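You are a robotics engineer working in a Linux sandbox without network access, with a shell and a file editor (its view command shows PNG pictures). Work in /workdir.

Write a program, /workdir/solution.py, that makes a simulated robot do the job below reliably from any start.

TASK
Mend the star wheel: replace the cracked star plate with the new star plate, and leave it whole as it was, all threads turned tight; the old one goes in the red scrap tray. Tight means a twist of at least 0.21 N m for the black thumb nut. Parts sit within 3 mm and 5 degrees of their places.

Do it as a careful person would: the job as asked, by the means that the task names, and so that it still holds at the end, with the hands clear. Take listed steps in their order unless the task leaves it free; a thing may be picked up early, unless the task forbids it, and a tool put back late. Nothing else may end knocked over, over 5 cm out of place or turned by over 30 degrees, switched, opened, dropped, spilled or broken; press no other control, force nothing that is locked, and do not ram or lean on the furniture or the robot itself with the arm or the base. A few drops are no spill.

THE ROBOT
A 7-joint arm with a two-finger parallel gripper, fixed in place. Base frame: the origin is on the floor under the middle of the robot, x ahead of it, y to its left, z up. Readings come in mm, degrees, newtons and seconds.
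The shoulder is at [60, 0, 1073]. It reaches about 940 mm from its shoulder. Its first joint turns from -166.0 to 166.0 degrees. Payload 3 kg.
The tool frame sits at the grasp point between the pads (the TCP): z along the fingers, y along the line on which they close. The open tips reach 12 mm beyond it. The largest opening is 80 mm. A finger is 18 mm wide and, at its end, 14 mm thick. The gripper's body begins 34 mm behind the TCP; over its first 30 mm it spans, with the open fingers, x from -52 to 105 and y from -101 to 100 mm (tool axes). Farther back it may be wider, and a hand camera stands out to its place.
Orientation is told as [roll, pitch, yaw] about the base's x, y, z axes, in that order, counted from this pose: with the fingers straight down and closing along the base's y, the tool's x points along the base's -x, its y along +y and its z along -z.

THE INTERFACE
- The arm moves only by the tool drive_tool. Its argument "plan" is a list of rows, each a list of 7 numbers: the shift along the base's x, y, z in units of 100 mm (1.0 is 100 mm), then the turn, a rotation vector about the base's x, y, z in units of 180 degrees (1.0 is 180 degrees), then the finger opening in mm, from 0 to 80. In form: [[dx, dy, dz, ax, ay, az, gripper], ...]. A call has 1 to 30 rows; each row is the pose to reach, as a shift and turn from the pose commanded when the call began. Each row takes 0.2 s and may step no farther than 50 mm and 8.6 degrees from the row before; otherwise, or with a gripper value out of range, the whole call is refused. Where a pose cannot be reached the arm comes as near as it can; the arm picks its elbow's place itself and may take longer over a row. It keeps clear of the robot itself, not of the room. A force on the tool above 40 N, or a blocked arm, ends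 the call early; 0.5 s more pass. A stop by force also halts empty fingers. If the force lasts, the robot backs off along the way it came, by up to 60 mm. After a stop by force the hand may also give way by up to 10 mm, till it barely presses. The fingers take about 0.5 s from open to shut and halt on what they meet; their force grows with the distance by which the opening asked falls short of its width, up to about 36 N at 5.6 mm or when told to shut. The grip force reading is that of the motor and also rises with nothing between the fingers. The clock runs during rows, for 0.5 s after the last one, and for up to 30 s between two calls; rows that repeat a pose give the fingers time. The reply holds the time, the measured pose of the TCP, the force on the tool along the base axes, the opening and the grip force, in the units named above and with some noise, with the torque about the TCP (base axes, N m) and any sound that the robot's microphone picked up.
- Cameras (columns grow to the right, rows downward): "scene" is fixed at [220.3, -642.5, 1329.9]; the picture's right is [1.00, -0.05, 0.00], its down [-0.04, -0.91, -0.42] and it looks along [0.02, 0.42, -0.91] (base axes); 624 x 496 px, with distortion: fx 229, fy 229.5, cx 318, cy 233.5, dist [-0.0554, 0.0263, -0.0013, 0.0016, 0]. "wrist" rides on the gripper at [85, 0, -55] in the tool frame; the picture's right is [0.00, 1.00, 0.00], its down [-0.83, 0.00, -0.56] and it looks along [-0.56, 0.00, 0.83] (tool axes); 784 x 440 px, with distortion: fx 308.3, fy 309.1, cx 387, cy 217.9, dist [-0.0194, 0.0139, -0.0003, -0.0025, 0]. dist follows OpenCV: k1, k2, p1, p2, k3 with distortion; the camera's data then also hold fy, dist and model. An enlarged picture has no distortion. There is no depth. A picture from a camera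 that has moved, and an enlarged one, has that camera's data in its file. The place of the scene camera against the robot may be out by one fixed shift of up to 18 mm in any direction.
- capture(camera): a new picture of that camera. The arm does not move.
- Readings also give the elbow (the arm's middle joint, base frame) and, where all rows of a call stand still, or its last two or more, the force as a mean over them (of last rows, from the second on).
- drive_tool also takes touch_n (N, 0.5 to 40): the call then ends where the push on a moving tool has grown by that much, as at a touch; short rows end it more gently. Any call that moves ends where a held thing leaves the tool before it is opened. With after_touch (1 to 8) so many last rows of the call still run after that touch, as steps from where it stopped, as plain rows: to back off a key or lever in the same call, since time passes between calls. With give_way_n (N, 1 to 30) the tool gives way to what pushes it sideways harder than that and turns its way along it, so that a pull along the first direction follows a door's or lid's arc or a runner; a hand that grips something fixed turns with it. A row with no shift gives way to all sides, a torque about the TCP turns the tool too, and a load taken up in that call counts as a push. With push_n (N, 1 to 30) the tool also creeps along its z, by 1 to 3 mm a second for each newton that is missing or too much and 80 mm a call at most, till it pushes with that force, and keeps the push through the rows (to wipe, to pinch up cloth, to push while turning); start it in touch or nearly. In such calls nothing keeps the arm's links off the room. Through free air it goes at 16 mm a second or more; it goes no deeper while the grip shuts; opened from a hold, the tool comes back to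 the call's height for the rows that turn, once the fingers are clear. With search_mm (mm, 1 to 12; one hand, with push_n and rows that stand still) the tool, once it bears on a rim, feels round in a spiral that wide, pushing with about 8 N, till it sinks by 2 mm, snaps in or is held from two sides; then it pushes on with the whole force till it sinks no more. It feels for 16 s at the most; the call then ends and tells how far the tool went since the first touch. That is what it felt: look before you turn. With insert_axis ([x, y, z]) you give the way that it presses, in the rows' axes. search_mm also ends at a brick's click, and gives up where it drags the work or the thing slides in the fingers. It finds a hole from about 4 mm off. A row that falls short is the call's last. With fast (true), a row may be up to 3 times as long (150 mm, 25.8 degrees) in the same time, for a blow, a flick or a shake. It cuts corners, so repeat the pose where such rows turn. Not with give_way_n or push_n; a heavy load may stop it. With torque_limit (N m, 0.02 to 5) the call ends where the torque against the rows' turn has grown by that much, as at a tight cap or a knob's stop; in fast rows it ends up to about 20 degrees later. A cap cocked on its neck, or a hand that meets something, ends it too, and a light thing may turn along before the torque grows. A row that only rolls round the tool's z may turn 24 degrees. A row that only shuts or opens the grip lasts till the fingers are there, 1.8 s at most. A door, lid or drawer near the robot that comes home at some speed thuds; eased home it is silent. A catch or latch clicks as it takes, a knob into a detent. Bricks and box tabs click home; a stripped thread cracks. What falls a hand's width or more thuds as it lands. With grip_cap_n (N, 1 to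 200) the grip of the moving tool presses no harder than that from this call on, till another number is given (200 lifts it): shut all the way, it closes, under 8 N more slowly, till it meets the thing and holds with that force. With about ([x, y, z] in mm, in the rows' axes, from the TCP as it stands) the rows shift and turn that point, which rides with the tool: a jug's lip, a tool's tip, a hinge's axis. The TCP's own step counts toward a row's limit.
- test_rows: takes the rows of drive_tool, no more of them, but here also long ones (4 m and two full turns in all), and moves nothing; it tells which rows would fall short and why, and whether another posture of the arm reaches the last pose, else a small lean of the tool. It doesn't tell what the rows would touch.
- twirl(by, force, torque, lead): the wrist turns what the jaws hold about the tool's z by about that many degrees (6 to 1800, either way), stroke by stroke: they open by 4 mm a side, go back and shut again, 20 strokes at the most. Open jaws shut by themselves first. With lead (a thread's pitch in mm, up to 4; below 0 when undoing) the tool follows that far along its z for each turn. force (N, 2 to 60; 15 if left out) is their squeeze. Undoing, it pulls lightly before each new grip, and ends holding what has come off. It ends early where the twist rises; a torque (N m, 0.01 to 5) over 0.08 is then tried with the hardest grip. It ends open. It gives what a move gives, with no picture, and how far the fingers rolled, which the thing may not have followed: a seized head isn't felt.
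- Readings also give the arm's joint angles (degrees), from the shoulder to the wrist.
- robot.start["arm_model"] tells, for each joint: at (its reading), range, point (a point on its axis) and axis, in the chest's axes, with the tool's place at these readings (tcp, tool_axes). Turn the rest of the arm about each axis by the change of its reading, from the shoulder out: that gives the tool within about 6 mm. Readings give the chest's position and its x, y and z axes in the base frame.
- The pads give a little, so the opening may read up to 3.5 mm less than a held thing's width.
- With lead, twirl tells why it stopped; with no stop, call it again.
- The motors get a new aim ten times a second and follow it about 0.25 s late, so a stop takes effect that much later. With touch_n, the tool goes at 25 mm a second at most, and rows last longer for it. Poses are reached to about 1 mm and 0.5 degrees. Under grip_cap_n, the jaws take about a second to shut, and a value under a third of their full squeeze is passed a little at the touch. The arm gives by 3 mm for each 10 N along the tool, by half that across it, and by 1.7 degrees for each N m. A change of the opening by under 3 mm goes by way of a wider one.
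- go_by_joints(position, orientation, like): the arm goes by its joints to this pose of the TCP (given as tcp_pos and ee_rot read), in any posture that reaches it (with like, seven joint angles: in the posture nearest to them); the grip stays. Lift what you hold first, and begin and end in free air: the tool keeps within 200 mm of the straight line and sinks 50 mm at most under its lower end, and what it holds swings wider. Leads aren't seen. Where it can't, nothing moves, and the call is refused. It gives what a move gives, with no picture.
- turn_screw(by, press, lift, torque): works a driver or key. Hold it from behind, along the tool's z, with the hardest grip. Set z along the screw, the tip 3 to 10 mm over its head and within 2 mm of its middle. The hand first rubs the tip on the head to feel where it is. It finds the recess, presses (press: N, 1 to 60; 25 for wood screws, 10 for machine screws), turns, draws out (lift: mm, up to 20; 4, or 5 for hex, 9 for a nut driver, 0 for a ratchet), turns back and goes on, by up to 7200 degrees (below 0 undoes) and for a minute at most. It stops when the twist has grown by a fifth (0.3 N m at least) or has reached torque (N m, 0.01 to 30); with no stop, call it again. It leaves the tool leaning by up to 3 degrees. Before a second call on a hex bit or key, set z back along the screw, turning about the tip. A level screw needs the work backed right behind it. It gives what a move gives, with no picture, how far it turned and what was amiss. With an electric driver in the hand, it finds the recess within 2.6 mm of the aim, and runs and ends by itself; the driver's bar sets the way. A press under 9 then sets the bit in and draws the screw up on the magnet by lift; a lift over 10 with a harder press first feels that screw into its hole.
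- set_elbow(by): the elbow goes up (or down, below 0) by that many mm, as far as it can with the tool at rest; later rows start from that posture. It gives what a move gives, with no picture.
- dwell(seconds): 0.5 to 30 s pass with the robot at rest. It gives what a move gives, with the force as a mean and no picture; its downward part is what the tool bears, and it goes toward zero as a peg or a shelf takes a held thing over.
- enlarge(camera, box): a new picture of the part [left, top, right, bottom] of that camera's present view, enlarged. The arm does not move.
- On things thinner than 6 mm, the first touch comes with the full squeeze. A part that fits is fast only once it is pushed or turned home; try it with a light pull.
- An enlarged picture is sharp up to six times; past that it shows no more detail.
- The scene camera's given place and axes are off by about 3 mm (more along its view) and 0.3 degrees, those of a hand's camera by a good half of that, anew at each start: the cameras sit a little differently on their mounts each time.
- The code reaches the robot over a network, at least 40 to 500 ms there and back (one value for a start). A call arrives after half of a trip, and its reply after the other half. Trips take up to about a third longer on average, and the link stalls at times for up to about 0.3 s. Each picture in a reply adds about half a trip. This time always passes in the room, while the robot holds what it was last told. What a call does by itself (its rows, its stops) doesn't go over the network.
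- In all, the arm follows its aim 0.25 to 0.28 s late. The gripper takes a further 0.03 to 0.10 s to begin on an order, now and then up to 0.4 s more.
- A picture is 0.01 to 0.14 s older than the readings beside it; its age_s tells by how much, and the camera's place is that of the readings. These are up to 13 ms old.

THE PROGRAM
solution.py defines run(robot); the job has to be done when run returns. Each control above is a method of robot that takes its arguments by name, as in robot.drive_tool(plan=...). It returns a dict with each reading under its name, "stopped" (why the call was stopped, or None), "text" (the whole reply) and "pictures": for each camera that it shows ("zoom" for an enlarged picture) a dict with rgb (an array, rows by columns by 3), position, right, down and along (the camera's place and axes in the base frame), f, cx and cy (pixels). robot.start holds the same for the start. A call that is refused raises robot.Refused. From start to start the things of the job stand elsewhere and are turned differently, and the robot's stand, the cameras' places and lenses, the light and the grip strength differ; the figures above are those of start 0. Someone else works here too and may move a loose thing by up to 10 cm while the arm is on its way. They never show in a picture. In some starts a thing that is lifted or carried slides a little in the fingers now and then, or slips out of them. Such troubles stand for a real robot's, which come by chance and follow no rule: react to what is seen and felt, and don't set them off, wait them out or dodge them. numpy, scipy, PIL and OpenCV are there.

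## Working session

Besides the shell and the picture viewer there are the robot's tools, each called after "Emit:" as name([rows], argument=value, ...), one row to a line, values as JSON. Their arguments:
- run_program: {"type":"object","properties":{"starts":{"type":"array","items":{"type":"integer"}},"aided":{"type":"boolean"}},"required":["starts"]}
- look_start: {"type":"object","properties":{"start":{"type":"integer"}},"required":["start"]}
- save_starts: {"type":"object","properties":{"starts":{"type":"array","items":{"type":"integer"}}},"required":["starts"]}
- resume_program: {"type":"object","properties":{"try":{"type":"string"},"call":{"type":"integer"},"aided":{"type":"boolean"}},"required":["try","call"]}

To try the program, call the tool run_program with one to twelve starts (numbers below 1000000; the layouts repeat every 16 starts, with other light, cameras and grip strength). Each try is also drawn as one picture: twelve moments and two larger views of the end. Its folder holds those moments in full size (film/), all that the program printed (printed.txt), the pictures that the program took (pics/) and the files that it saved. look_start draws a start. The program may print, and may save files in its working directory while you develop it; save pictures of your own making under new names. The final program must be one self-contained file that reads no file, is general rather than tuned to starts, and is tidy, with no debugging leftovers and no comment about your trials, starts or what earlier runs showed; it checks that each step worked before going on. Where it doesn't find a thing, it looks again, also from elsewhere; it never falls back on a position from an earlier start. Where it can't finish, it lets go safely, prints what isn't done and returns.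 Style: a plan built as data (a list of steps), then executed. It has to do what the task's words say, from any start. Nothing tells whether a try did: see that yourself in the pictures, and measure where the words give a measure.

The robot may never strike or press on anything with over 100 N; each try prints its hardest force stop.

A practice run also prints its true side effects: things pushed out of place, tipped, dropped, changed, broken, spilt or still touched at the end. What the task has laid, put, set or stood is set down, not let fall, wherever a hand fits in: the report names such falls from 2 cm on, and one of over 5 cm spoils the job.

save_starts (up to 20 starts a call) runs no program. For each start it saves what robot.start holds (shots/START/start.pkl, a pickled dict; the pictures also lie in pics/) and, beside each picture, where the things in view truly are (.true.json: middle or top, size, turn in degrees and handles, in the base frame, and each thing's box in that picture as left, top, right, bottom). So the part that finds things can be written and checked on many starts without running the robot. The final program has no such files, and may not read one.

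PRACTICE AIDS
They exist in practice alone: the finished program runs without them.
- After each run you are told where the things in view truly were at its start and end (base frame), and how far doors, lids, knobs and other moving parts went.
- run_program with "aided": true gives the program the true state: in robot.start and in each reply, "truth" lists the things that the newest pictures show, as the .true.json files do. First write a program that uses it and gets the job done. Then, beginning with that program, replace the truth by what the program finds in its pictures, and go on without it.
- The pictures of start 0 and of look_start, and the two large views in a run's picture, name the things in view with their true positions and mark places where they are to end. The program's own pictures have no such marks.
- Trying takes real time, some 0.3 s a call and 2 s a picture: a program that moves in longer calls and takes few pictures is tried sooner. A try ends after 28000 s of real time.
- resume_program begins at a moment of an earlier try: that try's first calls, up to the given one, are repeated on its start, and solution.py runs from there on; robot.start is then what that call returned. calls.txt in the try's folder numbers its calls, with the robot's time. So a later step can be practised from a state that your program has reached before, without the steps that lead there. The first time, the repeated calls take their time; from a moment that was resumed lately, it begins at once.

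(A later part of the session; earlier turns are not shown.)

Emit:
run_program(starts=[2,3,4,5,6,7,8,9,10,11,12,15], aided=true)

```text
start 2: the program ran to its end; ended at 1935 s after 511 calls; force stops 0; side effects: none; picture: runs/016_start2/film.png
truly, at the start (base frame, mm): new star plate middle [382.0, 764.0, 763.0], turned -33.0 degrees; spacer middle [588.0, 588.0, 806.0], turned -45.0 degrees; spacer middle [572.0, 526.0, 806.0], turned -45.0 degrees; white star plate middle [562.0, 562.0, 831.0], turned -45.0 degrees; black thumb nut middle [588.0, 588.0, 844.0], turned -45.0 degrees; black thumb nut middle [526.0, 572.0, 844.0], turned -45.0 degrees; black thumb nut middle [572.0, 526.0, 844.0], turned -45.0 degrees; cracked star plate middle [562.0, 562.0, 781.0], turned -45.0 degrees; red scrap tray top [750.0, 368.0, 744.0], turned -45.0 degrees
truly, at the end (base frame, mm): new star plate middle [562.0, 563.0, 781.0], turned -45.0 degrees; spacer middle [588.0, 588.0, 806.0], turned -45.0 degrees; white star plate middle [562.0, 562.0, 831.0], turned -44.0 degrees; black thumb nut middle [588.0, 588.0, 844.0], turned 148.0 degrees; black thumb nut middle [526.0, 572.0, 844.0], turned 154.0 degrees; black thumb nut middle [572.0, 526.0, 844.0], turned 152.0 degrees; cracked star plate middle [745.0, 368.0, 749.0], turned -46.0 degrees; red scrap tray top [748.0, 369.0, 744.0], turned -45.0 degrees; scrap tray middle [748.0, 369.0, 754.0], turned -45.0 degrees
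nut 1 is tight: 0.38 N m
nut 2 is tight: 0.42 N m
nut 3 is tight: 0.35 N m
The wheel is mended.

start 3: the program ran to its end; ended at 672 s after 159 calls; force stops 0; side effects: none; picture: runs/016_start3/film.png
truly, at the start (base frame, mm): new star plate middle [382.0, 764.0, 763.0], turned -33.0 degrees; white star plate middle [562.0, 562.0, 831.0], turned -45.0 degrees; black thumb nut middle [588.0, 588.0, 844.0], turned -45.0 degrees; black thumb nut middle [526.0, 572.0, 844.0], turned -45.0 degrees; black thumb nut middle [572.0, 526.0, 844.0], turned -45.0 degrees; cracked star plate middle [562.0, 562.0, 781.0], turned -45.0 degrees; red scrap tray top [750.0, 368.0, 744.0], turned -45.0 degrees
truly, at the end (base frame, mm): new star plate middle [382.0, 764.0, 763.0], turned -33.0 degrees; spacer middle [588.0, 588.0, 806.0], turned -45.0 degrees; spacer middle [526.0, 572.0, 806.0], turned -45.0 degrees; spacer middle [572.0, 526.0, 806.0], turned -45.0 degrees; white star plate middle [383.0, 521.0, 745.0], turned -46.0 degrees; black thumb nut middle [498.0, 427.0, 748.0], turned -47.0 degrees; black thumb nut middle [547.0, 382.0, 748.0], turned -48.0 degrees; black thumb nut middle [436.0, 401.0, 748.0], turned -50.0 degrees; cracked star plate middle [562.0, 562.0, 781.0], turned -45.0 degrees; red scrap tray top [750.0, 368.0, 744.0], turned -45.0 degrees; scrap tray middle [750.0, 368.0, 754.0], turned -45.0 degrees
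lay_aside white plate: it slipped out of the fingers
lay_aside white plate: the bench has no room for it
lay_aside white plate: the bench has no room for it
lay_aside white plate: the bench has no room for it
lay_aside white plate: the bench has no room for it
lay_aside white plate: the bench has no room for it
Stopped (gave up). Not done: lay_aside white plate; lay_aside spacer 1; lay_aside spacer 2; lay_aside spacer 3; scrap cracked plate; mount new plate; mount spacer 1; mount spacer 2; mount spacer 3; mount white plate; mount nut 1; mount nut 2; mount nut 3; tighten nut 1; tighten nut 2; tighten nut 3; stand_clear

start 4: the program ran to its end; ended at 1763 s after 710 calls; force stops 1, the hardest at 40 N; side effects: none; picture: runs/016_start4/film.png
truly, at the start (base frame, mm): new star plate middle [382.0, 764.0, 763.0], turned -33.0 degrees; spacer middle [588.0, 588.0, 806.0], turned -45.0 degrees; spacer middle [526.0, 572.0, 806.0], turned -45.0 degrees; spacer middle [572.0, 526.0, 806.0], turned -45.0 degrees; white star plate middle [562.0, 562.0, 831.0], turned -45.0 degrees; black thumb nut middle [588.0, 588.0, 844.0], turned -45.0 degrees; black thumb nut middle [526.0, 572.0, 844.0], turned -45.0 degrees; black thumb nut middle [572.0, 526.0, 844.0], turned -45.0 degrees; cracked star plate middle [562.0, 562.0, 781.0], turned -45.0 degrees; red scrap tray top [750.0, 368.0, 744.0], turned -45.0 degrees
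truly, at the end (base frame, mm): new star plate middle [562.0, 563.0, 781.0], turned -45.0 degrees; white star plate middle [563.0, 562.0, 831.0], turned -45.0 degrees; black thumb nut middle [588.0, 588.0, 844.0], turned 151.0 degrees; black thumb nut middle [526.0, 572.0, 845.0], turned 45.0 degrees; black thumb nut middle [572.0, 526.0, 844.0], turned 160.0 degrees; cracked star plate middle [747.0, 366.0, 749.0], turned -45.0 degrees; red scrap tray top [750.0, 368.0, 744.0], turned -45.0 degrees; scrap tray middle [750.0, 368.0, 754.0], turned -45.0 degrees; leaflet middle [635.0, 949.0, 873.0], turned -42.0 degrees
nut 1 is tight: 0.34 N m
tighten nut 2: it is not tight
tighten nut 2: it is not tight
tighten nut 2: it is not tight
tighten nut 2: it is not tight
tighten nut 2: it is not tight
tighten nut 2: it is not tight
Stopped (gave up). Not done: tighten nut 2; tighten nut 3; stand_clear

start 5: the program ran to its end; ended at 1668 s after 522 calls; force stops 0; side effects: none; picture: runs/016_start5/film.png
truly, at the start (base frame, mm): new star plate middle [382.0, 764.0, 763.0], turned -33.0 degrees; spacer middle [588.0, 588.0, 806.0], turned -45.0 degrees; spacer middle [572.0, 527.0, 806.0], turned -45.0 degrees; white star plate middle [562.0, 562.0, 831.0], turned -45.0 degrees; black thumb nut middle [588.0, 588.0, 844.0], turned -45.0 degrees; black thumb nut middle [526.0, 572.0, 844.0], turned -45.0 degrees; black thumb nut middle [572.0, 527.0, 844.0], turned -45.0 degrees; cracked star plate middle [562.0, 562.0, 781.0], turned -45.0 degrees; red scrap tray top [749.0, 368.0, 744.0], turned -45.0 degrees; scrap tray middle [749.0, 368.0, 754.0], turned -45.0 degrees
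truly, at the end (base frame, mm): new star plate middle [561.0, 562.0, 781.0], turned -45.0 degrees; spacer middle [587.0, 588.0, 806.0], turned -44.0 degrees; white star plate middle [561.0, 563.0, 831.0], turned -45.0 degrees; black thumb nut middle [588.0, 588.0, 844.0], turned 128.0 degrees; black thumb nut middle [526.0, 572.0, 844.0], turned 150.0 degrees; black thumb nut middle [572.0, 527.0, 844.0], turned 173.0 degrees; cracked star plate middle [749.0, 368.0, 749.0], turned -45.0 degrees; red scrap tray top [749.0, 368.0, 744.0], turned -45.0 degrees; scrap tray middle [749.0, 368.0, 754.0], turned -45.0 degrees
nut 1 is tight: 0.40 N m
nut 2 is tight: 0.38 N m
nut 3 is tight: 0.37 N m
The wheel is mended.

start 6: the program ran to its end; ended at 1785 s after 548 calls; force stops 0; side effects: none; picture: runs/016_start6/film.png
truly, at the start (base frame, mm): new star plate middle [382.0, 764.0, 763.0], turned -33.0 degrees; spacer middle [588.0, 588.0, 806.0], turned -45.0 degrees; spacer middle [526.0, 572.0, 806.0], turned -45.0 degrees; white star plate middle [562.0, 562.0, 831.0], turned -45.0 degrees; black thumb nut middle [588.0, 588.0, 844.0], turned -45.0 degrees; black thumb nut middle [526.0, 572.0, 844.0], turned -45.0 degrees; black thumb nut middle [572.0, 526.0, 844.0], turned -45.0 degrees; cracked star plate middle [562.0, 562.0, 781.0], turned -45.0 degrees; red scrap tray top [750.0, 368.0, 744.0], turned -45.0 degrees
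truly, at the end (base frame, mm): new star plate middle [562.0, 562.0, 781.0], turned -45.0 degrees; spacer middle [587.0, 588.0, 806.0], turned -45.0 degrees; white star plate middle [561.0, 562.0, 831.0], turned -45.0 degrees; black thumb nut middle [588.0, 588.0, 844.0], turned 149.0 degrees; black thumb nut middle [526.0, 572.0, 844.0], turned 149.0 degrees; black thumb nut middle [572.0, 526.0, 844.0], turned 40.0 degrees; cracked star plate middle [756.0, 375.0, 749.0], turned -45.0 degrees; red scrap tray top [750.0, 368.0, 744.0], turned -45.0 degrees; scrap tray middle [750.0, 368.0, 754.0], turned -45.0 degrees; leaflet middle [681.0, 834.0, 873.0], turned -48.0 degrees
mount nut 3: it is no longer there
nut 1 is tight: 0.46 N m
nut 2 is tight: 0.34 N m
nut 3 is tight: 0.36 N m
The wheel is mended.

start 7: the program ran to its end; ended at 106 s after 52 calls; force stops 0; side effects: none; picture: runs/016_start7/film.png
truly, at the start (base frame, mm): new star plate middle [693.0, -382.0, 763.0], turned -123.0 degrees; spacer middle [518.0, -588.0, 806.0], turned -135.0 degrees; spacer middle [456.0, -572.0, 806.0], turned -135.0 degrees; white star plate middle [491.0, -562.0, 831.0], turned -135.0 degrees; black thumb nut middle [518.0, -588.0, 844.0], turned -135.0 degrees; black thumb nut middle [501.0, -526.0, 844.0], turned -135.0 degrees; black thumb nut middle [456.0, -572.0, 844.0], turned -135.0 degrees; cracked star plate middle [491.0, -562.0, 781.0], turned -135.0 degrees; red scrap tray top [297.0, -750.0, 744.0], turned -135.0 degrees
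truly, at the end (base frame, mm): new star plate middle [693.0, -382.0, 763.0], turned -123.0 degrees; spacer middle [518.0, -588.0, 806.0], turned -135.0 degrees; spacer middle [456.0, -572.0, 806.0], turned -135.0 degrees; white star plate middle [491.0, -562.0, 831.0], turned -135.0 degrees; black thumb nut middle [501.0, -526.0, 844.0], turned -135.0 degrees; cracked star plate middle [491.0, -562.0, 781.0], turned -135.0 degrees; red scrap tray top [297.0, -750.0, 744.0], turned -135.0 degrees; scrap tray middle [297.0, -750.0, 754.0], turned -135.0 degrees
locate tray: it is nowhere to be seen
Stopped (80.2 is not a number from 0 to 80). Not done: locate tray; locate new plate; lay_aside nut 1; lay_aside nut 2; lay_aside nut 3; lay_aside white plate; lay_aside spacer 1; lay_aside spacer 2; lay_aside spacer 3; scrap cracked plate; mount new plate; mount spacer 1; mount spacer 2; mount spacer 3; mount white plate; mount nut 1; mount nut 2; mount nut 3; tighten nut 1; tighten nut 2; tighten nut 3; stand_clear

start 8: the program ran to its end; ended at 1632 s after 567 calls; force stops 0; side effects: none; picture: runs/016_start8/film.png
truly, at the start (base frame, mm): new star plate middle [240.0, 622.0, 763.0], turned -33.0 degrees; spacer middle [447.0, 447.0, 806.0], turned -45.0 degrees; white star plate middle [421.0, 421.0, 831.0], turned -45.0 degrees; black thumb nut middle [447.0, 447.0, 844.0], turned -45.0 degrees; black thumb nut middle [385.0, 430.0, 844.0], turned -45.0 degrees; black thumb nut middle [430.0, 385.0, 844.0], turned -45.0 degrees; cracked star plate middle [421.0, 421.0, 781.0], turned -45.0 degrees; red scrap tray top [608.0, 226.0, 744.0], turned -45.0 degrees; scrap tray middle [608.0, 226.0, 754.0], turned -45.0 degrees
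truly, at the end (base frame, mm): new star plate middle [421.0, 420.0, 781.0], turned -45.0 degrees; spacer middle [446.0, 447.0, 806.0], turned -45.0 degrees; white star plate middle [420.0, 420.0, 831.0], turned -45.0 degrees; black thumb nut middle [447.0, 447.0, 844.0], turned 135.0 degrees; black thumb nut middle [385.0, 430.0, 844.0], turned 156.0 degrees; black thumb nut middle [430.0, 385.0, 844.0], turned 159.0 degrees; cracked star plate middle [607.0, 225.0, 749.0], turned -45.0 degrees; red scrap tray top [608.0, 226.0, 744.0], turned -45.0 degrees; scrap tray middle [608.0, 226.0, 754.0], turned -45.0 degrees
mount new plate: it slipped out of the fingers
nut 1 is tight: 0.39 N m
nut 2 is tight: 0.39 N m
nut 3 is tight: 0.35 N m
The wheel is mended.

start 9: the program ran to its end; ended at 1683 s after 514 calls; force stops 1, the hardest at 40 N; side effects: none; picture: runs/016_start9/film.png
truly, at the start (base frame, mm): new star plate middle [523.0, 481.0, 763.0], turned -33.0 degrees; spacer middle [668.0, 289.0, 806.0], turned -45.0 degrees; white star plate middle [704.0, 279.0, 831.0], turned -45.0 degrees; black thumb nut middle [730.0, 306.0, 844.0], turned -45.0 degrees; black thumb nut middle [668.0, 289.0, 844.0], turned -45.0 degrees; black thumb nut middle [713.0, 244.0, 844.0], turned -45.0 degrees; cracked star plate middle [704.0, 279.0, 781.0], turned -45.0 degrees; red scrap tray top [891.0, 85.0, 744.0], turned -45.0 degrees
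truly, at the end (base frame, mm): new star plate middle [704.0, 279.0, 781.0], turned -45.0 degrees; spacer middle [730.0, 306.0, 806.0], turned -45.0 degrees; white star plate middle [704.0, 279.0, 831.0], turned -45.0 degrees; black thumb nut middle [730.0, 306.0, 844.0], turned 156.0 degrees; black thumb nut middle [668.0, 289.0, 844.0], turned -25.0 degrees; black thumb nut middle [713.0, 244.0, 844.0], turned 62.0 degrees; cracked star plate middle [890.0, 84.0, 749.0], turned -45.0 degrees; red scrap tray top [891.0, 85.0, 744.0], turned -45.0 degrees; scrap tray middle [891.0, 85.0, 754.0], turned -45.0 degrees
nut 1 is tight: 0.40 N m
nut 2 is tight: 0.45 N m
nut 3 is tight: 0.36 N m
The wheel is mended.

start 10: the program ran to its end; ended at 877 s after 288 calls; force stops 0; side effects: star cracked is still touched; picture: runs/016_start10/film.png
truly, at the start (base frame, mm): new star plate middle [382.0, 764.0, 763.0], turned -33.0 degrees; spacer middle [526.0, 572.0, 806.0], turned -45.0 degrees; white star plate middle [562.0, 562.0, 831.0], turned -45.0 degrees; black thumb nut middle [588.0, 588.0, 844.0], turned -45.0 degrees; black thumb nut middle [526.0, 572.0, 844.0], turned -45.0 degrees; black thumb nut middle [572.0, 526.0, 844.0], turned -45.0 degrees; cracked star plate middle [562.0, 562.0, 781.0], turned -45.0 degrees; red scrap tray top [750.0, 368.0, 744.0], turned -45.0 degrees
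truly, at the end (base frame, mm): new star plate middle [382.0, 764.0, 763.0], turned -33.0 degrees; spacer middle [397.0, 426.0, 760.0], turned -45.0 degrees; spacer middle [545.0, 347.0, 760.0], turned -45.0 degrees; spacer middle [585.0, 291.0, 760.0], turned -45.0 degrees; white star plate middle [353.0, 563.0, 745.0], turned -45.0 degrees; black thumb nut middle [461.0, 450.0, 748.0], turned -47.0 degrees; black thumb nut middle [533.0, 414.0, 748.0], turned -17.0 degrees; black thumb nut middle [473.0, 382.0, 748.0], turned -48.0 degrees; cracked star plate middle [479.0, 480.0, 1017.0], turned -45.0 degrees; red scrap tray top [750.0, 368.0, 744.0], turned -45.0 degrees; scrap tray middle [750.0, 368.0, 754.0], turned -45.0 degrees
locate tray: it is nowhere to be seen
scrap cracked plate: the hand met something
Stopped (the bench has no room for it). Not done: scrap cracked plate; mount new plate; mount spacer 1; mount spacer 2; mount spacer 3; mount white plate; mount nut 1; mount nut 2; mount nut 3; tighten nut 1; tighten nut 2; tighten nut 3; stand_clear

start 11: the program ran to its end; ended at 708 s after 174 calls; force stops 0; side effects: none; picture: runs/016_start11/film.png
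truly, at the start (base frame, mm): new star plate middle [382.0, 764.0, 763.0], turned -33.0 degrees; spacer middle [588.0, 588.0, 806.0], turned -45.0 degrees; spacer middle [526.0, 572.0, 806.0], turned -45.0 degrees; spacer middle [572.0, 527.0, 806.0], turned -45.0 degrees; white star plate middle [562.0, 562.0, 831.0], turned -45.0 degrees; black thumb nut middle [588.0, 588.0, 844.0], turned -45.0 degrees; black thumb nut middle [526.0, 572.0, 844.0], turned -45.0 degrees; black thumb nut middle [572.0, 527.0, 844.0], turned -45.0 degrees; cracked star plate middle [562.0, 562.0, 781.0], turned -45.0 degrees; red scrap tray top [749.0, 368.0, 744.0], turned -45.0 degrees
truly, at the end (base frame, mm): new star plate middle [381.0, 765.0, 763.0], turned -33.0 degrees; spacer middle [588.0, 589.0, 806.0], turned -45.0 degrees; spacer middle [527.0, 571.0, 806.0], turned -44.0 degrees; spacer middle [572.0, 527.0, 806.0], turned -45.0 degrees; white star plate middle [438.0, 605.0, 774.0], turned -53.0 degrees; black thumb nut middle [461.0, 451.0, 748.0], turned -48.0 degrees; black thumb nut middle [533.0, 415.0, 748.0], turned -17.0 degrees; black thumb nut middle [493.0, 359.0, 748.0], turned -47.0 degrees; cracked star plate middle [562.0, 562.0, 781.0], turned -45.0 degrees; red scrap tray top [749.0, 368.0, 744.0], turned -45.0 degrees; scrap tray middle [749.0, 368.0, 754.0], turned -45.0 degrees
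lay_aside white plate: it slipped out of the fingers
lay_aside white plate: the bench has no room for it
lay_aside white plate: the bench has no room for it
lay_aside white plate: the bench has no room for it
lay_aside white plate: the bench has no room for it
lay_aside white plate: the bench has no room for it
Stopped (gave up). Not done: lay_aside white plate; lay_aside spacer 1; lay_aside spacer 2; lay_aside spacer 3; scrap cracked plate; mount new plate; mount spacer 1; mount spacer 2; mount spacer 3; mount white plate; mount nut 1; mount nut 2; mount nut 3; tighten nut 1; tighten nut 2; tighten nut 3; stand_clear

start 12: the program ran to its end; ended at 1212 s after 400 calls; force stops 0; side effects: none; picture: runs/016_start12/film.png
truly, at the start (base frame, mm): new star plate middle [382.0, 764.0, 763.0], turned -33.0 degrees; spacer middle [588.0, 588.0, 806.0], turned -45.0 degrees; spacer middle [526.0, 572.0, 806.0], turned -45.0 degrees; spacer middle [572.0, 527.0, 806.0], turned -45.0 degrees; white star plate middle [562.0, 562.0, 831.0], turned -45.0 degrees; black thumb nut middle [588.0, 588.0, 844.0], turned -45.0 degrees; black thumb nut middle [526.0, 572.0, 844.0], turned -45.0 degrees; black thumb nut middle [572.0, 527.0, 844.0], turned -45.0 degrees; cracked star plate middle [562.0, 562.0, 781.0], turned -45.0 degrees; red scrap tray top [749.0, 368.0, 744.0], turned -45.0 degrees
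truly, at the end (base frame, mm): new star plate middle [382.0, 764.0, 763.0], turned -33.0 degrees; spacer middle [485.0, 326.0, 760.0], turned -44.0 degrees; spacer middle [597.0, 294.0, 760.0], turned -45.0 degrees; spacer middle [378.0, 430.0, 760.0], turned -45.0 degrees; white star plate middle [350.0, 563.0, 745.0], turned -45.0 degrees; black thumb nut middle [462.0, 451.0, 748.0], turned -47.0 degrees; black thumb nut middle [534.0, 415.0, 748.0], turned -16.0 degrees; black thumb nut middle [553.0, 346.0, 748.0], turned -50.0 degrees; cracked star plate middle [562.0, 563.0, 781.0], turned -45.0 degrees; red scrap tray top [749.0, 368.0, 744.0], turned -45.0 degrees
scrap cracked plate: it is nowhere to be seen
scrap cracked plate: it is nowhere to be seen
scrap cracked plate: it is nowhere to be seen
scrap cracked plate: it is nowhere to be seen
scrap cracked plate: it is nowhere to be seen
scrap cracked plate: it is nowhere to be seen
Stopped (gave up). Not done: scrap cracked plate; mount new plate; mount spacer 1; mount spacer 2; mount spacer 3; mount white plate; mount nut 1; mount nut 2; mount nut 3; tighten nut 1; tighten nut 2; tighten nut 3; stand_clear

start 15: the program ran to its end; ended at 944 s after 285 calls; force stops 0; side effects: star cracked is still touched; picture: runs/016_start15/film.png
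truly, at the start (base frame, mm): new star plate middle [240.0, 622.0, 763.0], turned -33.0 degrees; white star plate middle [421.0, 421.0, 831.0], turned -45.0 degrees; black thumb nut middle [447.0, 447.0, 844.0], turned -45.0 degrees; black thumb nut middle [385.0, 430.0, 844.0], turned -45.0 degrees; black thumb nut middle [430.0, 385.0, 844.0], turned -45.0 degrees; cracked star plate middle [421.0, 421.0, 781.0], turned -45.0 degrees; red scrap tray top [608.0, 226.0, 744.0], turned -45.0 degrees
truly, at the end (base frame, mm): new star plate middle [240.0, 622.0, 763.0], turned -33.0 degrees; spacer middle [256.0, 285.0, 760.0], turned -45.0 degrees; spacer middle [412.0, 205.0, 760.0], turned -45.0 degrees; spacer middle [453.0, 150.0, 760.0], turned -45.0 degrees; white star plate middle [212.0, 420.0, 745.0], turned -45.0 degrees; black thumb nut middle [321.0, 309.0, 748.0], turned -48.0 degrees; black thumb nut middle [393.0, 274.0, 748.0], turned -20.0 degrees; black thumb nut middle [333.0, 240.0, 748.0], turned -50.0 degrees; cracked star plate middle [338.0, 334.0, 1018.0], turned -44.0 degrees; red scrap tray top [608.0, 226.0, 744.0], turned -45.0 degrees; scrap tray middle [608.0, 226.0, 754.0], turned -45.0 degrees
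scrap cracked plate: it is nowhere to be seen
Stopped (the bench has no room for it). Not done: scrap cracked plate; mount new plate; mount spacer 1; mount spacer 2; mount spacer 3; mount white plate; mount nut 1; mount nut 2; mount nut 3; tighten nut 1; tighten nut 2; tighten nut 3; stand_clear
```

```bash
cd /workdir; ls; cat build.sh; wc -l src/*.py; cat src/a_vision.py
```

```text
build.sh
pics
runs
shots
solution.py
src
start0
tmp
#!/bin/sh
cd /workdir
if [ "$1" = final ]; then cat src/a_vision.py src/b_arm.py src/c_job.py > solution.py
else cat src/a_vision.py src/b_arm.py src/c_job.py src/z_dev.py $1 > solution.py; fi
python3 -c "import ast;ast.parse(open('solution.py').read())"
  302 src/a_vision.py
  108 src/b_arm.py
  518 src/c_job.py
   77 src/z_dev.py
 1005 total
"""Mend the star wheel: strip it, scrap the cracked plate, and build it up again on the new one.

Lengths are in mm, angles in degrees and forces in newtons, all in the base frame.
"""
from dataclasses import dataclass

import cv2
import numpy as np
from scipy.spatial.transform import Rotation as Rot

# ---------------------------------------------------------------- geometry

UP = np.array([0.0, 0.0, 1.0])


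def unit(v):
    return v / np.linalg.norm(v, axis=-1, keepdims=True)


def about_z(degrees):
    return Rot.from_euler("z", degrees, degrees=True)


def about_y(degrees):
    return Rot.from_euler("y", degrees, degrees=True)


def heading(degrees):
    a = np.radians(degrees)
    return np.stack([np.cos(a), np.sin(a), 0 * a], -1)


def bearing(v):
    return np.degrees(np.arctan2(v[1], v[0]))


def wrap(degrees, period=360):
    return (degrees + period / 2) % period - period / 2


def apart(a, b):
    """Distance as seen from above."""
    return np.linalg.norm((np.asarray(a) - b)[..., :2], axis=-1)


def at_height(p, z):
    return np.array([p[0], p[1], z], float)


class Pose:
    """A place and a turn. A part's origin is the middle of its top face."""

    def __init__(self, p=(0, 0, 0), R=None):
        self.p = np.array(p, float)
        self.R = Rot.identity() if R is None else R

    def __mul__(self, other):
        return Pose(self.apply(other.p), self.R * other.R)

    def apply(self, points):
        return np.asarray(points, float) @ self.R.as_matrix().T + self.p

    def inv(self):
        return Pose(-self.R.inv().apply(self.p), self.R.inv())

    def raised(self, by):
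        return Pose(self.p + by * UP, self.R)

    def nudged(self, d):
        """Shifted by d[:3] and turned about its own origin by the rotation vector d[3:]."""
        return Pose(self.p + d[:3], Rot.from_rotvec(d[3:], degrees=True) * self.R)

    @property
    def yaw(self):
        return bearing(self.R.apply([1, 0, 0]))

    @property
    def tilt(self):
        return np.degrees(np.arccos(np.clip(self.R.apply(UP)[2], -1, 1)))


def level(p, yaw):
    return Pose(p, about_z(yaw))


# ---------------------------------------------------------------- the parts' shapes

class Shape:
    """A disc with round cuts (x, y, radius); it looks the same every period degrees, or all round."""

    def __init__(self, radius, height, cuts, period=None, spacing=1.0, bevel=0.0):
        self.radius, self.height, self.cuts, self.period, self.bevel = radius, height, cuts, period, bevel
        points, normals = [], []
        for x, y, r, outward in [(0, 0, radius, 1)] + [(*cut, -1) for cut in cuts]:
            n = heading(np.linspace(0, 360, max(24, int(2 * np.pi * r / spacing)), endpoint=False))
            p = np.array([x, y, 0]) + r * n
            real = self.solid(p - 0.5 * outward * n)
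            points.append(p[real])
            normals.append(outward * n[real])
        self.points, self.normals = np.vstack(points), np.vstack(normals)

    def solid(self, p):
        inside = np.hypot(p[..., 0], p[..., 1]) < self.radius
        for x, y, r in self.cuts:
            inside &= np.hypot(p[..., 0] - x, p[..., 1] - y) > r
        return inside

    @property
    def face(self):
        """Points on the top face."""
        return self.points - min(0.2 * self.radius, 5.0) * self.normals

    def edges(self, eye):
        """Points and directions of the edges that an eye, given in the part's frame, sees."""
        along = np.cross(UP, self.normals)
        outer = (self.points * self.normals).sum(1, keepdims=True) > 0
        foot = self.points - (self.height - self.bevel) * UP
        sight = eye - foot
        shown = (sight * self.normals).sum(1) > 0.15 * np.linalg.norm(sight, axis=1)
        for share in (0.05, 0.15, 0.3, 0.65, 1.0):
            shown &= ~self.solid(foot + sight * share * self.height / np.maximum(sight[:, 2:], 1e-3))
        points = [self.points - self.bevel * outer * self.normals, foot[shown]]
        directions = [along, along[shown]]
        distance = np.hypot(eye[0], eye[1])
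        if self.period is None and distance > 1.5 * self.radius:
            depths = -np.arange(1.0, self.height)[:, None] * UP
            for side in (-1, 1):
                angle = bearing(eye) + side * np.degrees(np.arccos(self.radius / distance))
                points.append(self.radius * heading(angle) + depths)
                directions.append(np.tile(UP, (len(depths), 1)))
        return np.vstack(points), np.vstack(directions)


class Square(Shape):
    """The rim of a square tray."""

    def __init__(self, side, height):
        self.radius, self.height, self.period, self.bevel = side / 2, height, 90, 0.0
        run = np.arange(10 - side / 2, side / 2 - 9, 4.0)[:, None]
        self.points = np.vstack([side / 2 * heading(a) + run * heading(a + 90) for a in (0, 90, 180, 270)])
        self.normals = np.repeat(heading(np.array([0, 90, 180, 270])), len(run), axis=0)

    def solid(self, p):
        return np.abs(p[..., :2]).max(-1) < self.radius


STUDS = 37.0 * heading(np.array([0, 120, 240]))


def star_plate(pocket):
    cuts = [(x, y, pocket) for x, y, _ in 78.2 * heading(np.arange(30, 360, 60))]
    cuts += [(x, y, 4.75) for x, y, _ in STUDS] + [(0, 0, 15.75)]
    return Shape(86.0, 10.0, cuts, period=120, spacing=2.0)


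WHITE_PLATE = star_plate(19.5)
GREEN_PLATE = star_plate(24.5)
NUT_HEAD = Shape(13.6, 10.0, [(0, 0, 4.5)])
TUBE = Shape(9.0, 40.0, [(0, 0, 4.7)], bevel=0.3)
TRAY_RIM = Square(220.0, 28.0)


# ---------------------------------------------------------------- seeing

class View:
    """A picture with its camera. A hand camera is placed by the hand's pose and its mount."""

    def __init__(self, picture, hand=None, mount=None, hidden=()):
        self.rgb = cv2.GaussianBlur(picture["rgb"].astype(np.float32), (0, 0), 0.6)
        self.focal = np.array([picture["f"], picture.get("fy") or picture["f"]])
        self.centre = np.array([picture["cx"], picture["cy"]])
        self.dist = np.zeros(5) if picture.get("dist") is None else np.array(picture["dist"], float)
        self.hand = hand
        self.pose = self.given_pose(picture) if hand is None else hand * mount
        self.usable = np.zeros(self.rgb.shape[:2], np.uint8)
        self.usable[4:-4, 4:-4] = 1
        for corners in hidden:
            cv2.fillConvexPoly(self.usable, cv2.convexHull(self.project(corners).astype(np.int32)), 0)

    @staticmethod
    def given_pose(picture):
        axes = np.array([picture[k] for k in ("right", "down", "along")], float)
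        return Pose(picture["position"], Rot.from_matrix(axes.T))

    def project(self, points):
        q = self.pose.inv().apply(points)
        depth = np.maximum(q[..., 2], 1e-3)
        x, y = np.clip(q[..., 0] / depth, -3, 3), np.clip(q[..., 1] / depth, -3, 3)
        k1, k2, p1, p2, k3 = self.dist
        r2 = np.minimum(x * x + y * y, 4)
        g = 1 + r2 * (k1 + r2 * (k2 + r2 * k3))
        bent = [x * g + 2 * p1 * x * y + p2 * (r2 + 2 * x * x), y * g + p1 * (r2 + 2 * y * y) + 2 * p2 * x * y]
        return np.stack(bent, -1) * self.focal + self.centre

    def sample(self, pixels, image=None, how=cv2.INTER_LINEAR):
        grid = np.asarray(pixels, np.float32).reshape(-1, pixels.shape[-2], 2)
        found = cv2.remap(self.rgb if image is None else image, grid, None, how, borderMode=cv2.BORDER_REPLICATE)
        return found.reshape(pixels.shape[:-1] + found.shape[2:])

    def shows(self, pixels):
        return self.sample(pixels, self.usable, cv2.INTER_NEAREST) > 0

    def colour(self, points):
        """The median colour at those of the points that show."""
        pixels = self.project(points)
        shown = self.shows(pixels)
        return np.median(self.sample(pixels)[shown], 0) + 1 if shown.any() else np.full(3, np.nan)

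    def edge_map(self, centre, half, step):
        """A level grid round centre, the edges on it (doubled angle, as complex numbers), and where it shows."""
        span = np.arange(-int(half / step), int(half / step) + 1) * step
        grid = centre + np.stack(np.meshgrid(span, span, [0.0]), -1)[:, :, 0]
        pixels = self.project(grid)
        image = np.log(self.sample(pixels) + 12)
        slope = (cv2.Sobel(image, cv2.CV_32F, 1, 0) + 1j * cv2.Sobel(image, cv2.CV_32F, 0, 1)) / 8
        shown = cv2.erode(self.shows(pixels).astype(np.uint8), np.ones((3, 3), np.uint8)) > 0
        return grid, shown * (slope ** 2).mean(2) / ((np.abs(slope) ** 2).mean(2) + 0.02 ** 2), shown


def match(view, shape, centre, reach, step, count=4):
    """Level poses at centre's height, within reach of it, where the part's top outline lies on edges."""
    grid, edges, _ = view.edge_map(centre, reach + 1.5 * shape.radius, step)
    image = np.dstack([edges.real, edges.imag]).astype(np.float32)
    size = int(np.linalg.norm(shape.points, axis=1).max() / step) + 2
    yaws = [0.0] if shape.period is None else np.arange(0, 60 if shape.period == 120 else shape.period, 5.0)
    scores = []
    for yaw in yaws:
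        cells = np.round(about_z(yaw).apply(shape.points) / step).astype(int) + size
        normals = about_z(yaw).apply(shape.normals)
        doubled = (normals[:, 0] + 1j * normals[:, 1]) ** 2 / len(normals)
        template = np.zeros((2 * size + 1, 2 * size + 1, 2), np.float32)
        np.add.at(template, (cells[:, 1], cells[:, 0]), np.stack([doubled.real, doubled.imag], 1))
        scores.append(cv2.matchTemplate(image, template, cv2.TM_CCORR))
    grid = grid[size:-size, size:-size]
    best, which = np.max(scores, 0) * (apart(grid, centre) <= reach), np.argmax(scores, 0)
    found = []
    for _ in range(count):
        cell = np.unravel_index(best.argmax(), best.shape)
        if best[cell] < 0.15:
            break
        found.append((float(best[cell]), level(grid[cell], yaws[which[cell]])))
        best[apart(grid, grid[cell]) < shape.radius] = 0
    return found


def trace(view, shape, pose, reach):
    """For the part's edge points: the nearest clear edge in the picture, within reach pixels."""
    points, directions = shape.edges(pose.inv().apply(view.pose.p))
    pixels = view.project(pose.apply(points))
    keep = view.shows(pixels)
    if keep.sum() < 10:
        return None
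    points, pixels = points[keep], pixels[keep]
    along = unit(view.project(pose.apply(points + 0.1 * directions[keep])) - pixels + 1e-9)
    across = along[:, ::-1] * [1, -1]
    steps = np.arange(-reach - 1.5, reach + 1.51, 0.5)
    lines = pixels[:, None] + steps[:, None] * across[:, None]
    colour = sum(view.sample(lines + s * along[:, None], how=cv2.INTER_CUBIC) for s in (-1, 0, 1)) / 3
    rise = np.linalg.norm(colour[:, 2:] - colour[:, :-2], axis=2)
    mid, left, right = rise[:, 1:-1], rise[:, :-2], rise[:, 2:]
    floor = 1.5 + 0.015 * colour.mean((1, 2))[:, None]
    peak = (mid >= left) & (mid > right) & (mid > floor)
    merit = peak * np.sqrt(mid) * np.exp(-0.5 * (steps[2:-2] / (0.6 * reach)) ** 2)
    i, k = np.arange(len(points)), merit.argmax(1)
    bend = np.minimum(left[i, k] - 2 * mid[i, k] + right[i, k], -1e-6)
    offset = steps[2:-2][k] + np.clip(0.25 * (left[i, k] - right[i, k]) / bend, -0.5, 0.5)
    weight = (merit[i, k] > 0) * np.minimum(1, mid[i, k] / (4 * floor[:, 0]))
    return points, pixels + offset[:, None] * across, across, weight


def fit(views, shape, start, slack, reaches=(8, 5, 3, 2, 2), mount=None):
    """Fit a part's pose to the edges in the views; with a mount, fit the hand camera's mount too.

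    slack tells how far x, y, z and the turns about them may be off (0 keeps one fixed).
    Gives the pose, the share of the edge points in view that lie on an edge, and the mount.
    """
    slack = np.r_[slack, [] if mount is None else [2.5, 2.5, 2.5, 0.4, 0.4, 0.4]]
    live = np.flatnonzero(slack)
    prior = 1 / slack[live] ** 2
    x = np.zeros(len(slack))

    def misses(x):
        pose = start.nudged(x[:6])
        if mount is not None:
            for view in views:
                view.pose = view.hand * mount.nudged(x[6:])
        return np.concatenate([((v.project(pose.apply(p)) - goal) * n).sum(1) for v, (p, goal, n, _) in traced])

    for reach in reaches:
        traced = [(v, t) for v in views if (t := trace(v, shape, start.nudged(x[:6]), reach))]
        if not traced:
            return start, 0.0, mount
        strength = np.concatenate([t[3] for _, t in traced])
        miss = misses(x)
        slope = np.stack([(misses(x + 0.01 * np.eye(len(x))[j]) - miss) / 0.01 for j in live], 1)
        step = np.zeros(len(live))
        for width in np.geomspace(reach, max(0.5, reach / 5), 5):
            weighted = slope.T * strength / (1 + ((miss + slope @ step) / width) ** 2) ** 2
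            step = -np.linalg.solve(weighted @ slope + np.diag(prior), weighted @ miss + prior * x[live])
        x[live] += step
        share = np.mean((np.abs(misses(x)) < 1.0) & (strength > 0))
    return start.nudged(x[:6]), float(share), None if mount is None else mount.nudged(x[6:])
```

```bash
cd /workdir; cat src/b_arm.py; cat src/z_dev.py
```

```text
# ---------------------------------------------------------------- the arm

class Trouble(Exception):
    """Something went amiss that another try may mend."""


class Arm:
    """Moves the hand. The hand's pose has its origin at the TCP; unturned, the fingers point down."""

    def __init__(self, robot):
        self.robot = robot
        self.note(robot.start)
        self.opening = min(80.0, self.width)
        self.mount = self.pose.inv() * View.given_pose(robot.start["pictures"]["wrist"])
        self.shoulder = robot.start["chest position"] + np.array(robot.start["arm_model"]["point"][1])
        self.least_width = 0.0

    def note(self, reply):
        self.pose = Pose(reply["tcp_pos"], Rot.from_euler("xyz", reply["ee_rot"], degrees=True))
        self.width = reply["gripper_width"]
        self.wrist_angle = reply["joint angles"][6]
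        self.torque = np.array(reply["wrist_torque"])
        self.stopped = reply["stopped"] or ""

    def follow(self, poses, **options):
        """Go through the poses, one a row. Tells whether nothing stopped the hand."""
        for first in range(0, len(poses), 20):
            turn_back = self.pose.R.inv()
            rows = [[*(pose.p - self.pose.p) / 100, *(pose.R * turn_back).as_rotvec() / np.pi, self.opening]
                    for pose in poses[first:first + 20]]
            self.note(self.robot.drive_tool(plan=np.array(rows).tolist(), **options))
            if self.width < self.least_width or "left the tool" in self.stopped:
                raise Trouble("it slipped out of the fingers")
            if self.stopped:
                return False
        return True

    def line(self, goal, pace, **options):
        """Go straight to goal, pace mm a row."""
        way = np.r_[goal.p - self.pose.p, (goal.R * self.pose.R.inv()).as_rotvec(degrees=True)]
        rows = int(max(np.linalg.norm(way[:3]) / pace, np.linalg.norm(way[3:]) / 6)) + 1
        return self.follow([self.pose.nudged(way * k / rows) for k in range(1, rows + 1)], **options)

    def feel(self, goal, pace, touch=5.0):
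        """Go straight to goal, yielding sideways. Tells whether the hand got there untouched."""
        return self.line(goal, pace, give_way_n=1.5, touch_n=touch)

    def settle(self, goal):
        """Come to rest very close to goal, in free air."""
        for _ in range(4):
            if not self.line(goal, 8, give_way_n=5.0, touch_n=8.0):
                raise Trouble("the hand met something")
            if apart(self.pose.p, goal.p) < 0.4 and (goal.R * self.pose.R.inv()).magnitude() < np.radians(0.5):
                break

    def swing(self, goal):
        """Go to goal on an arc round the shoulder, turning the way that leaves the wrist more room."""
        ends = [(bearing(h.p - self.shoulder), apart(h.p, self.shoulder), h.p[2], h.yaw,
                 *(about_z(-h.yaw) * h.R).as_rotvec(degrees=True)) for h in (self.pose, goal)]
        start, way = np.array(ends[0]), np.subtract(ends[1], ends[0])
        way[0] = wrap(way[0])
        way[3] = min(wrap(way[3]) + np.array([0, -360, 360]),
                     key=lambda turn: max(abs(self.wrist_angle + way[0] - turn + 45), 145) + abs(turn) / 100)
        length = np.linalg.norm([np.radians(way[0]) * max(ends[0][1], ends[1][1]), way[1], way[2]])
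        rows = int(max(length / 35, np.linalg.norm(way[3:]) / 8)) + 1
        poses = []
        for k in range(1, rows + 1):
            angle, radius, z, yaw, *lean = start + way * k / rows
            poses.append(Pose(at_height(self.shoulder + radius * heading(angle), z),
                              about_z(yaw) * Rot.from_rotvec(lean, degrees=True)))
        return self.follow(poses)

    def rise(self, height):
        if self.pose.p[2] < height - 4:
            self.line(self.pose.raised(height - self.pose.p[2]), 20)

    def travel(self, goal, height):
        """Go up to at least that height, across, and down to goal."""
        self.rise(height)
        above = goal.raised(max(0.0, height - goal.p[2]))
        if not self.swing(above) or np.linalg.norm(self.pose.p - above.p) > 6:
            if not self.swing(above) or np.linalg.norm(self.pose.p - above.p) > 6:
                raise Trouble("the hand did not get to its place")
        if goal.p[2] < height - 1 and not self.line(goal, 20):
            raise Trouble("the hand met something")

    def grip(self, opening):
        self.opening, self.least_width = float(opening), 0.0
        self.follow([self.pose] * 3)

    def twirl(self, by, force, torque):
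        self.least_width = 0.0
        self.note(self.robot.twirl(by=by, force=force, torque=torque, lead=float(np.sign(by)) * PITCH))
        self.opening = 0.0 if "still held" in self.stopped else min(80.0, self.width)

    def fingers(self):
        """The corners of the pads and of the shanks, in the hand's frame."""
        pad = [(x, y, z) for x in (-10, 10) for y in (-1, 15.5) for z in (-13, 9)]
        shank = [(x, y, 3) for x in (-10.5, 10.5) for y in (8, 17)] + [(x, y, 40) for x in (-13, 13) for y in (4, 29)]
        return [(np.array(piece) + [0, self.width / 2, 0]) * [1, side, 1] for piece in (pad, shank) for side in (-1, 1)]

    def view(self, hand=None, hidden=()):
        """A picture from the wrist, in the base frame, or in that frame in which the hand has the given pose."""
        hand = hand or self.pose
        picture = self.robot.capture(camera="wrist")["pictures"]["wrist"]
        return View(picture, hand, self.mount, [hand.apply(corners) for corners in [*self.fingers(), *hidden]])


# ======================= development only
import time as _time, traceback as _tb
np.set_printoptions(suppress=True, linewidth=200)
_S = dict(t=0, truth=[], n=0, job=None, last=None)
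def _w(p):
    j = _S['job']
    if j is None or j.wheel is None: return f"{p.p.round(1)} yaw {p.yaw:.1f}"
    q = j.wheel.inv() * p
    return f"{q.p.round(1)} r{q.R.as_rotvec(degrees=True).round(1)}"
def _h(p): return f"{p.p.round(1)} r{p.R.as_rotvec(degrees=True).round(1)}"
_print = print
def _file(*a):
    with open('log.txt', 'a') as f: _print(*a, file=f)
def print(*a): _file('PRINT', *a); _print(*a)
def _log(*a): _file(f"  [{_S['n']} {_S['t']:.0f}s]", *a)
def _truth(key=''):
    j = _S['job']; out = []
    for t in _S['truth']:
        if key in t['name'] and 'centre' in t:
            c = np.array(t['centre']) + [0, 0, t['size'][2] / 2]
            out.append(f"{t['name'].split()[-1] if 'plate' not in t['name'] else t['name'].split()[0]}{j.wheel.inv().apply(c).round(0).astype(int).tolist()}" + (f"tilt{t['tilt']}" if t['tilt'] else ''))
    return ' '.join(out)
class _R:
    def __init__(s, r): s.r = r; s.start = r.start; s.Refused = r.Refused
    def __getattr__(s, k):
        f = getattr(s.r, k)
        def g(**kw):
            r = f(**kw); _S['n'] += 1; _S['t'] = r.get('t', _S['t'])
            if 'truth' in r and k in ('capture',): _S['truth'] = r['truth']
            snd = [l for l in r['text'].split('\n') if l.startswith(('sound', 'heard', 'short', 'row', 'note'))]
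            if k == 'twirl' or r.get('stopped') or snd:
                P = Pose(r['tcp_pos'], Rot.from_euler('xyz', r['ee_rot'], degrees=True))
                _log(k, 'at', _w(P), 'F', r['wrist_force'], 'T', r['wrist_torque'], 'w', r['gripper_width'], r.get('fingers rolled', ''), (r['stopped'] or '').replace('the force on the tool changed by as much as was asked','TOUCH').split('; the commanded')[0][:120], snd or '')
            return r
        return g
def _wrap(cls, name, after):
    f = getattr(cls, name)
    def g(self, *a, **k):
        r = f(self, *a, **k); after(self, r, *a); return r
    g.__name__ = name; setattr(cls, name, g)
def _name(j, p): return next(n for n, q in j.parts.items() if q is p)
_rec = recognise
def recognise(view, kind, guess, slack, *a):
    r = _rec(view, kind, guess, slack, *a); _S['last'] = r; return r
_fit = fit
def fit(views, shape, *a, **k):
    r = _fit(views, shape, *a, **k); _S.setdefault('fits', []).append(r[1]); return r
_wrap(Job, 'confirm', lambda j, r, v, p, g: _log('confirm', _name(j, p), 'OK' if r else 'NO', f"{_S['last'][0]:.2f}", _w(_S['last'][1]), 'off', (_S['last'][1].p - g.p).round(1)))
_wrap(Job, 'candidates', lambda j, r, v, p, *a: _log('candidates', _name(j, p), [_w(x) for x in r]))
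_reg = Job.regard
def _regard(j):
    _S['fits'] = []; before = j.in_hand
    try: _reg(j)
    finally: _log('regard', _h(j.in_hand), f"share {_S['fits'][0]:.2f}/{max(_S['fits']):.2f}", 'was', _h(before), 'w', j.arm.width)
Job.regard = _regard
_wrap(Job, 'choose_berth', lambda j, r, p, s: _log('berth', _name(j, p), j.wheel.inv().apply(p.berth).round()))
_wrap(Job, 'touch_down', lambda j, r, h: _log('down: dz', round(j.arm.pose.p[2] - h.p[2], 1), 'part at', _w(j.arm.pose * j.in_hand)))
_wrap(Job, 'take_hold', lambda j, r, p: _log('hold', _name(j, p), 'w', j.arm.width, _h(j.in_hand)))
_line = Arm.line
def _line2(a, goal, pace, **k):
    r = _line(a, goal, pace, **k)
    if pace == 1 and not k: _log('twist', round(a.pose.yaw, 1), a.torque[2])
    return r
Arm.line = _line2
_do = Job.do
def _do2(j, step, *names):
    _S['job'] = j; t0 = _time.process_time(); _file('==', step.__name__, *names)
    _do(j, step, *names)
    if step.__name__ == 'survey': _log('wheel', _h(j.wheel), 'mount', _h(j.arm.mount), 'share', round(_S['fits'][-1], 2))
    _log('done; cpu', round(_time.process_time() - t0, 1), _truth())
Job.do = _do2
_run = run
def run(robot):
    try: _run(_R(robot))
    except Exception: _tb.print_exc(); print(_tb.format_exc())
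```

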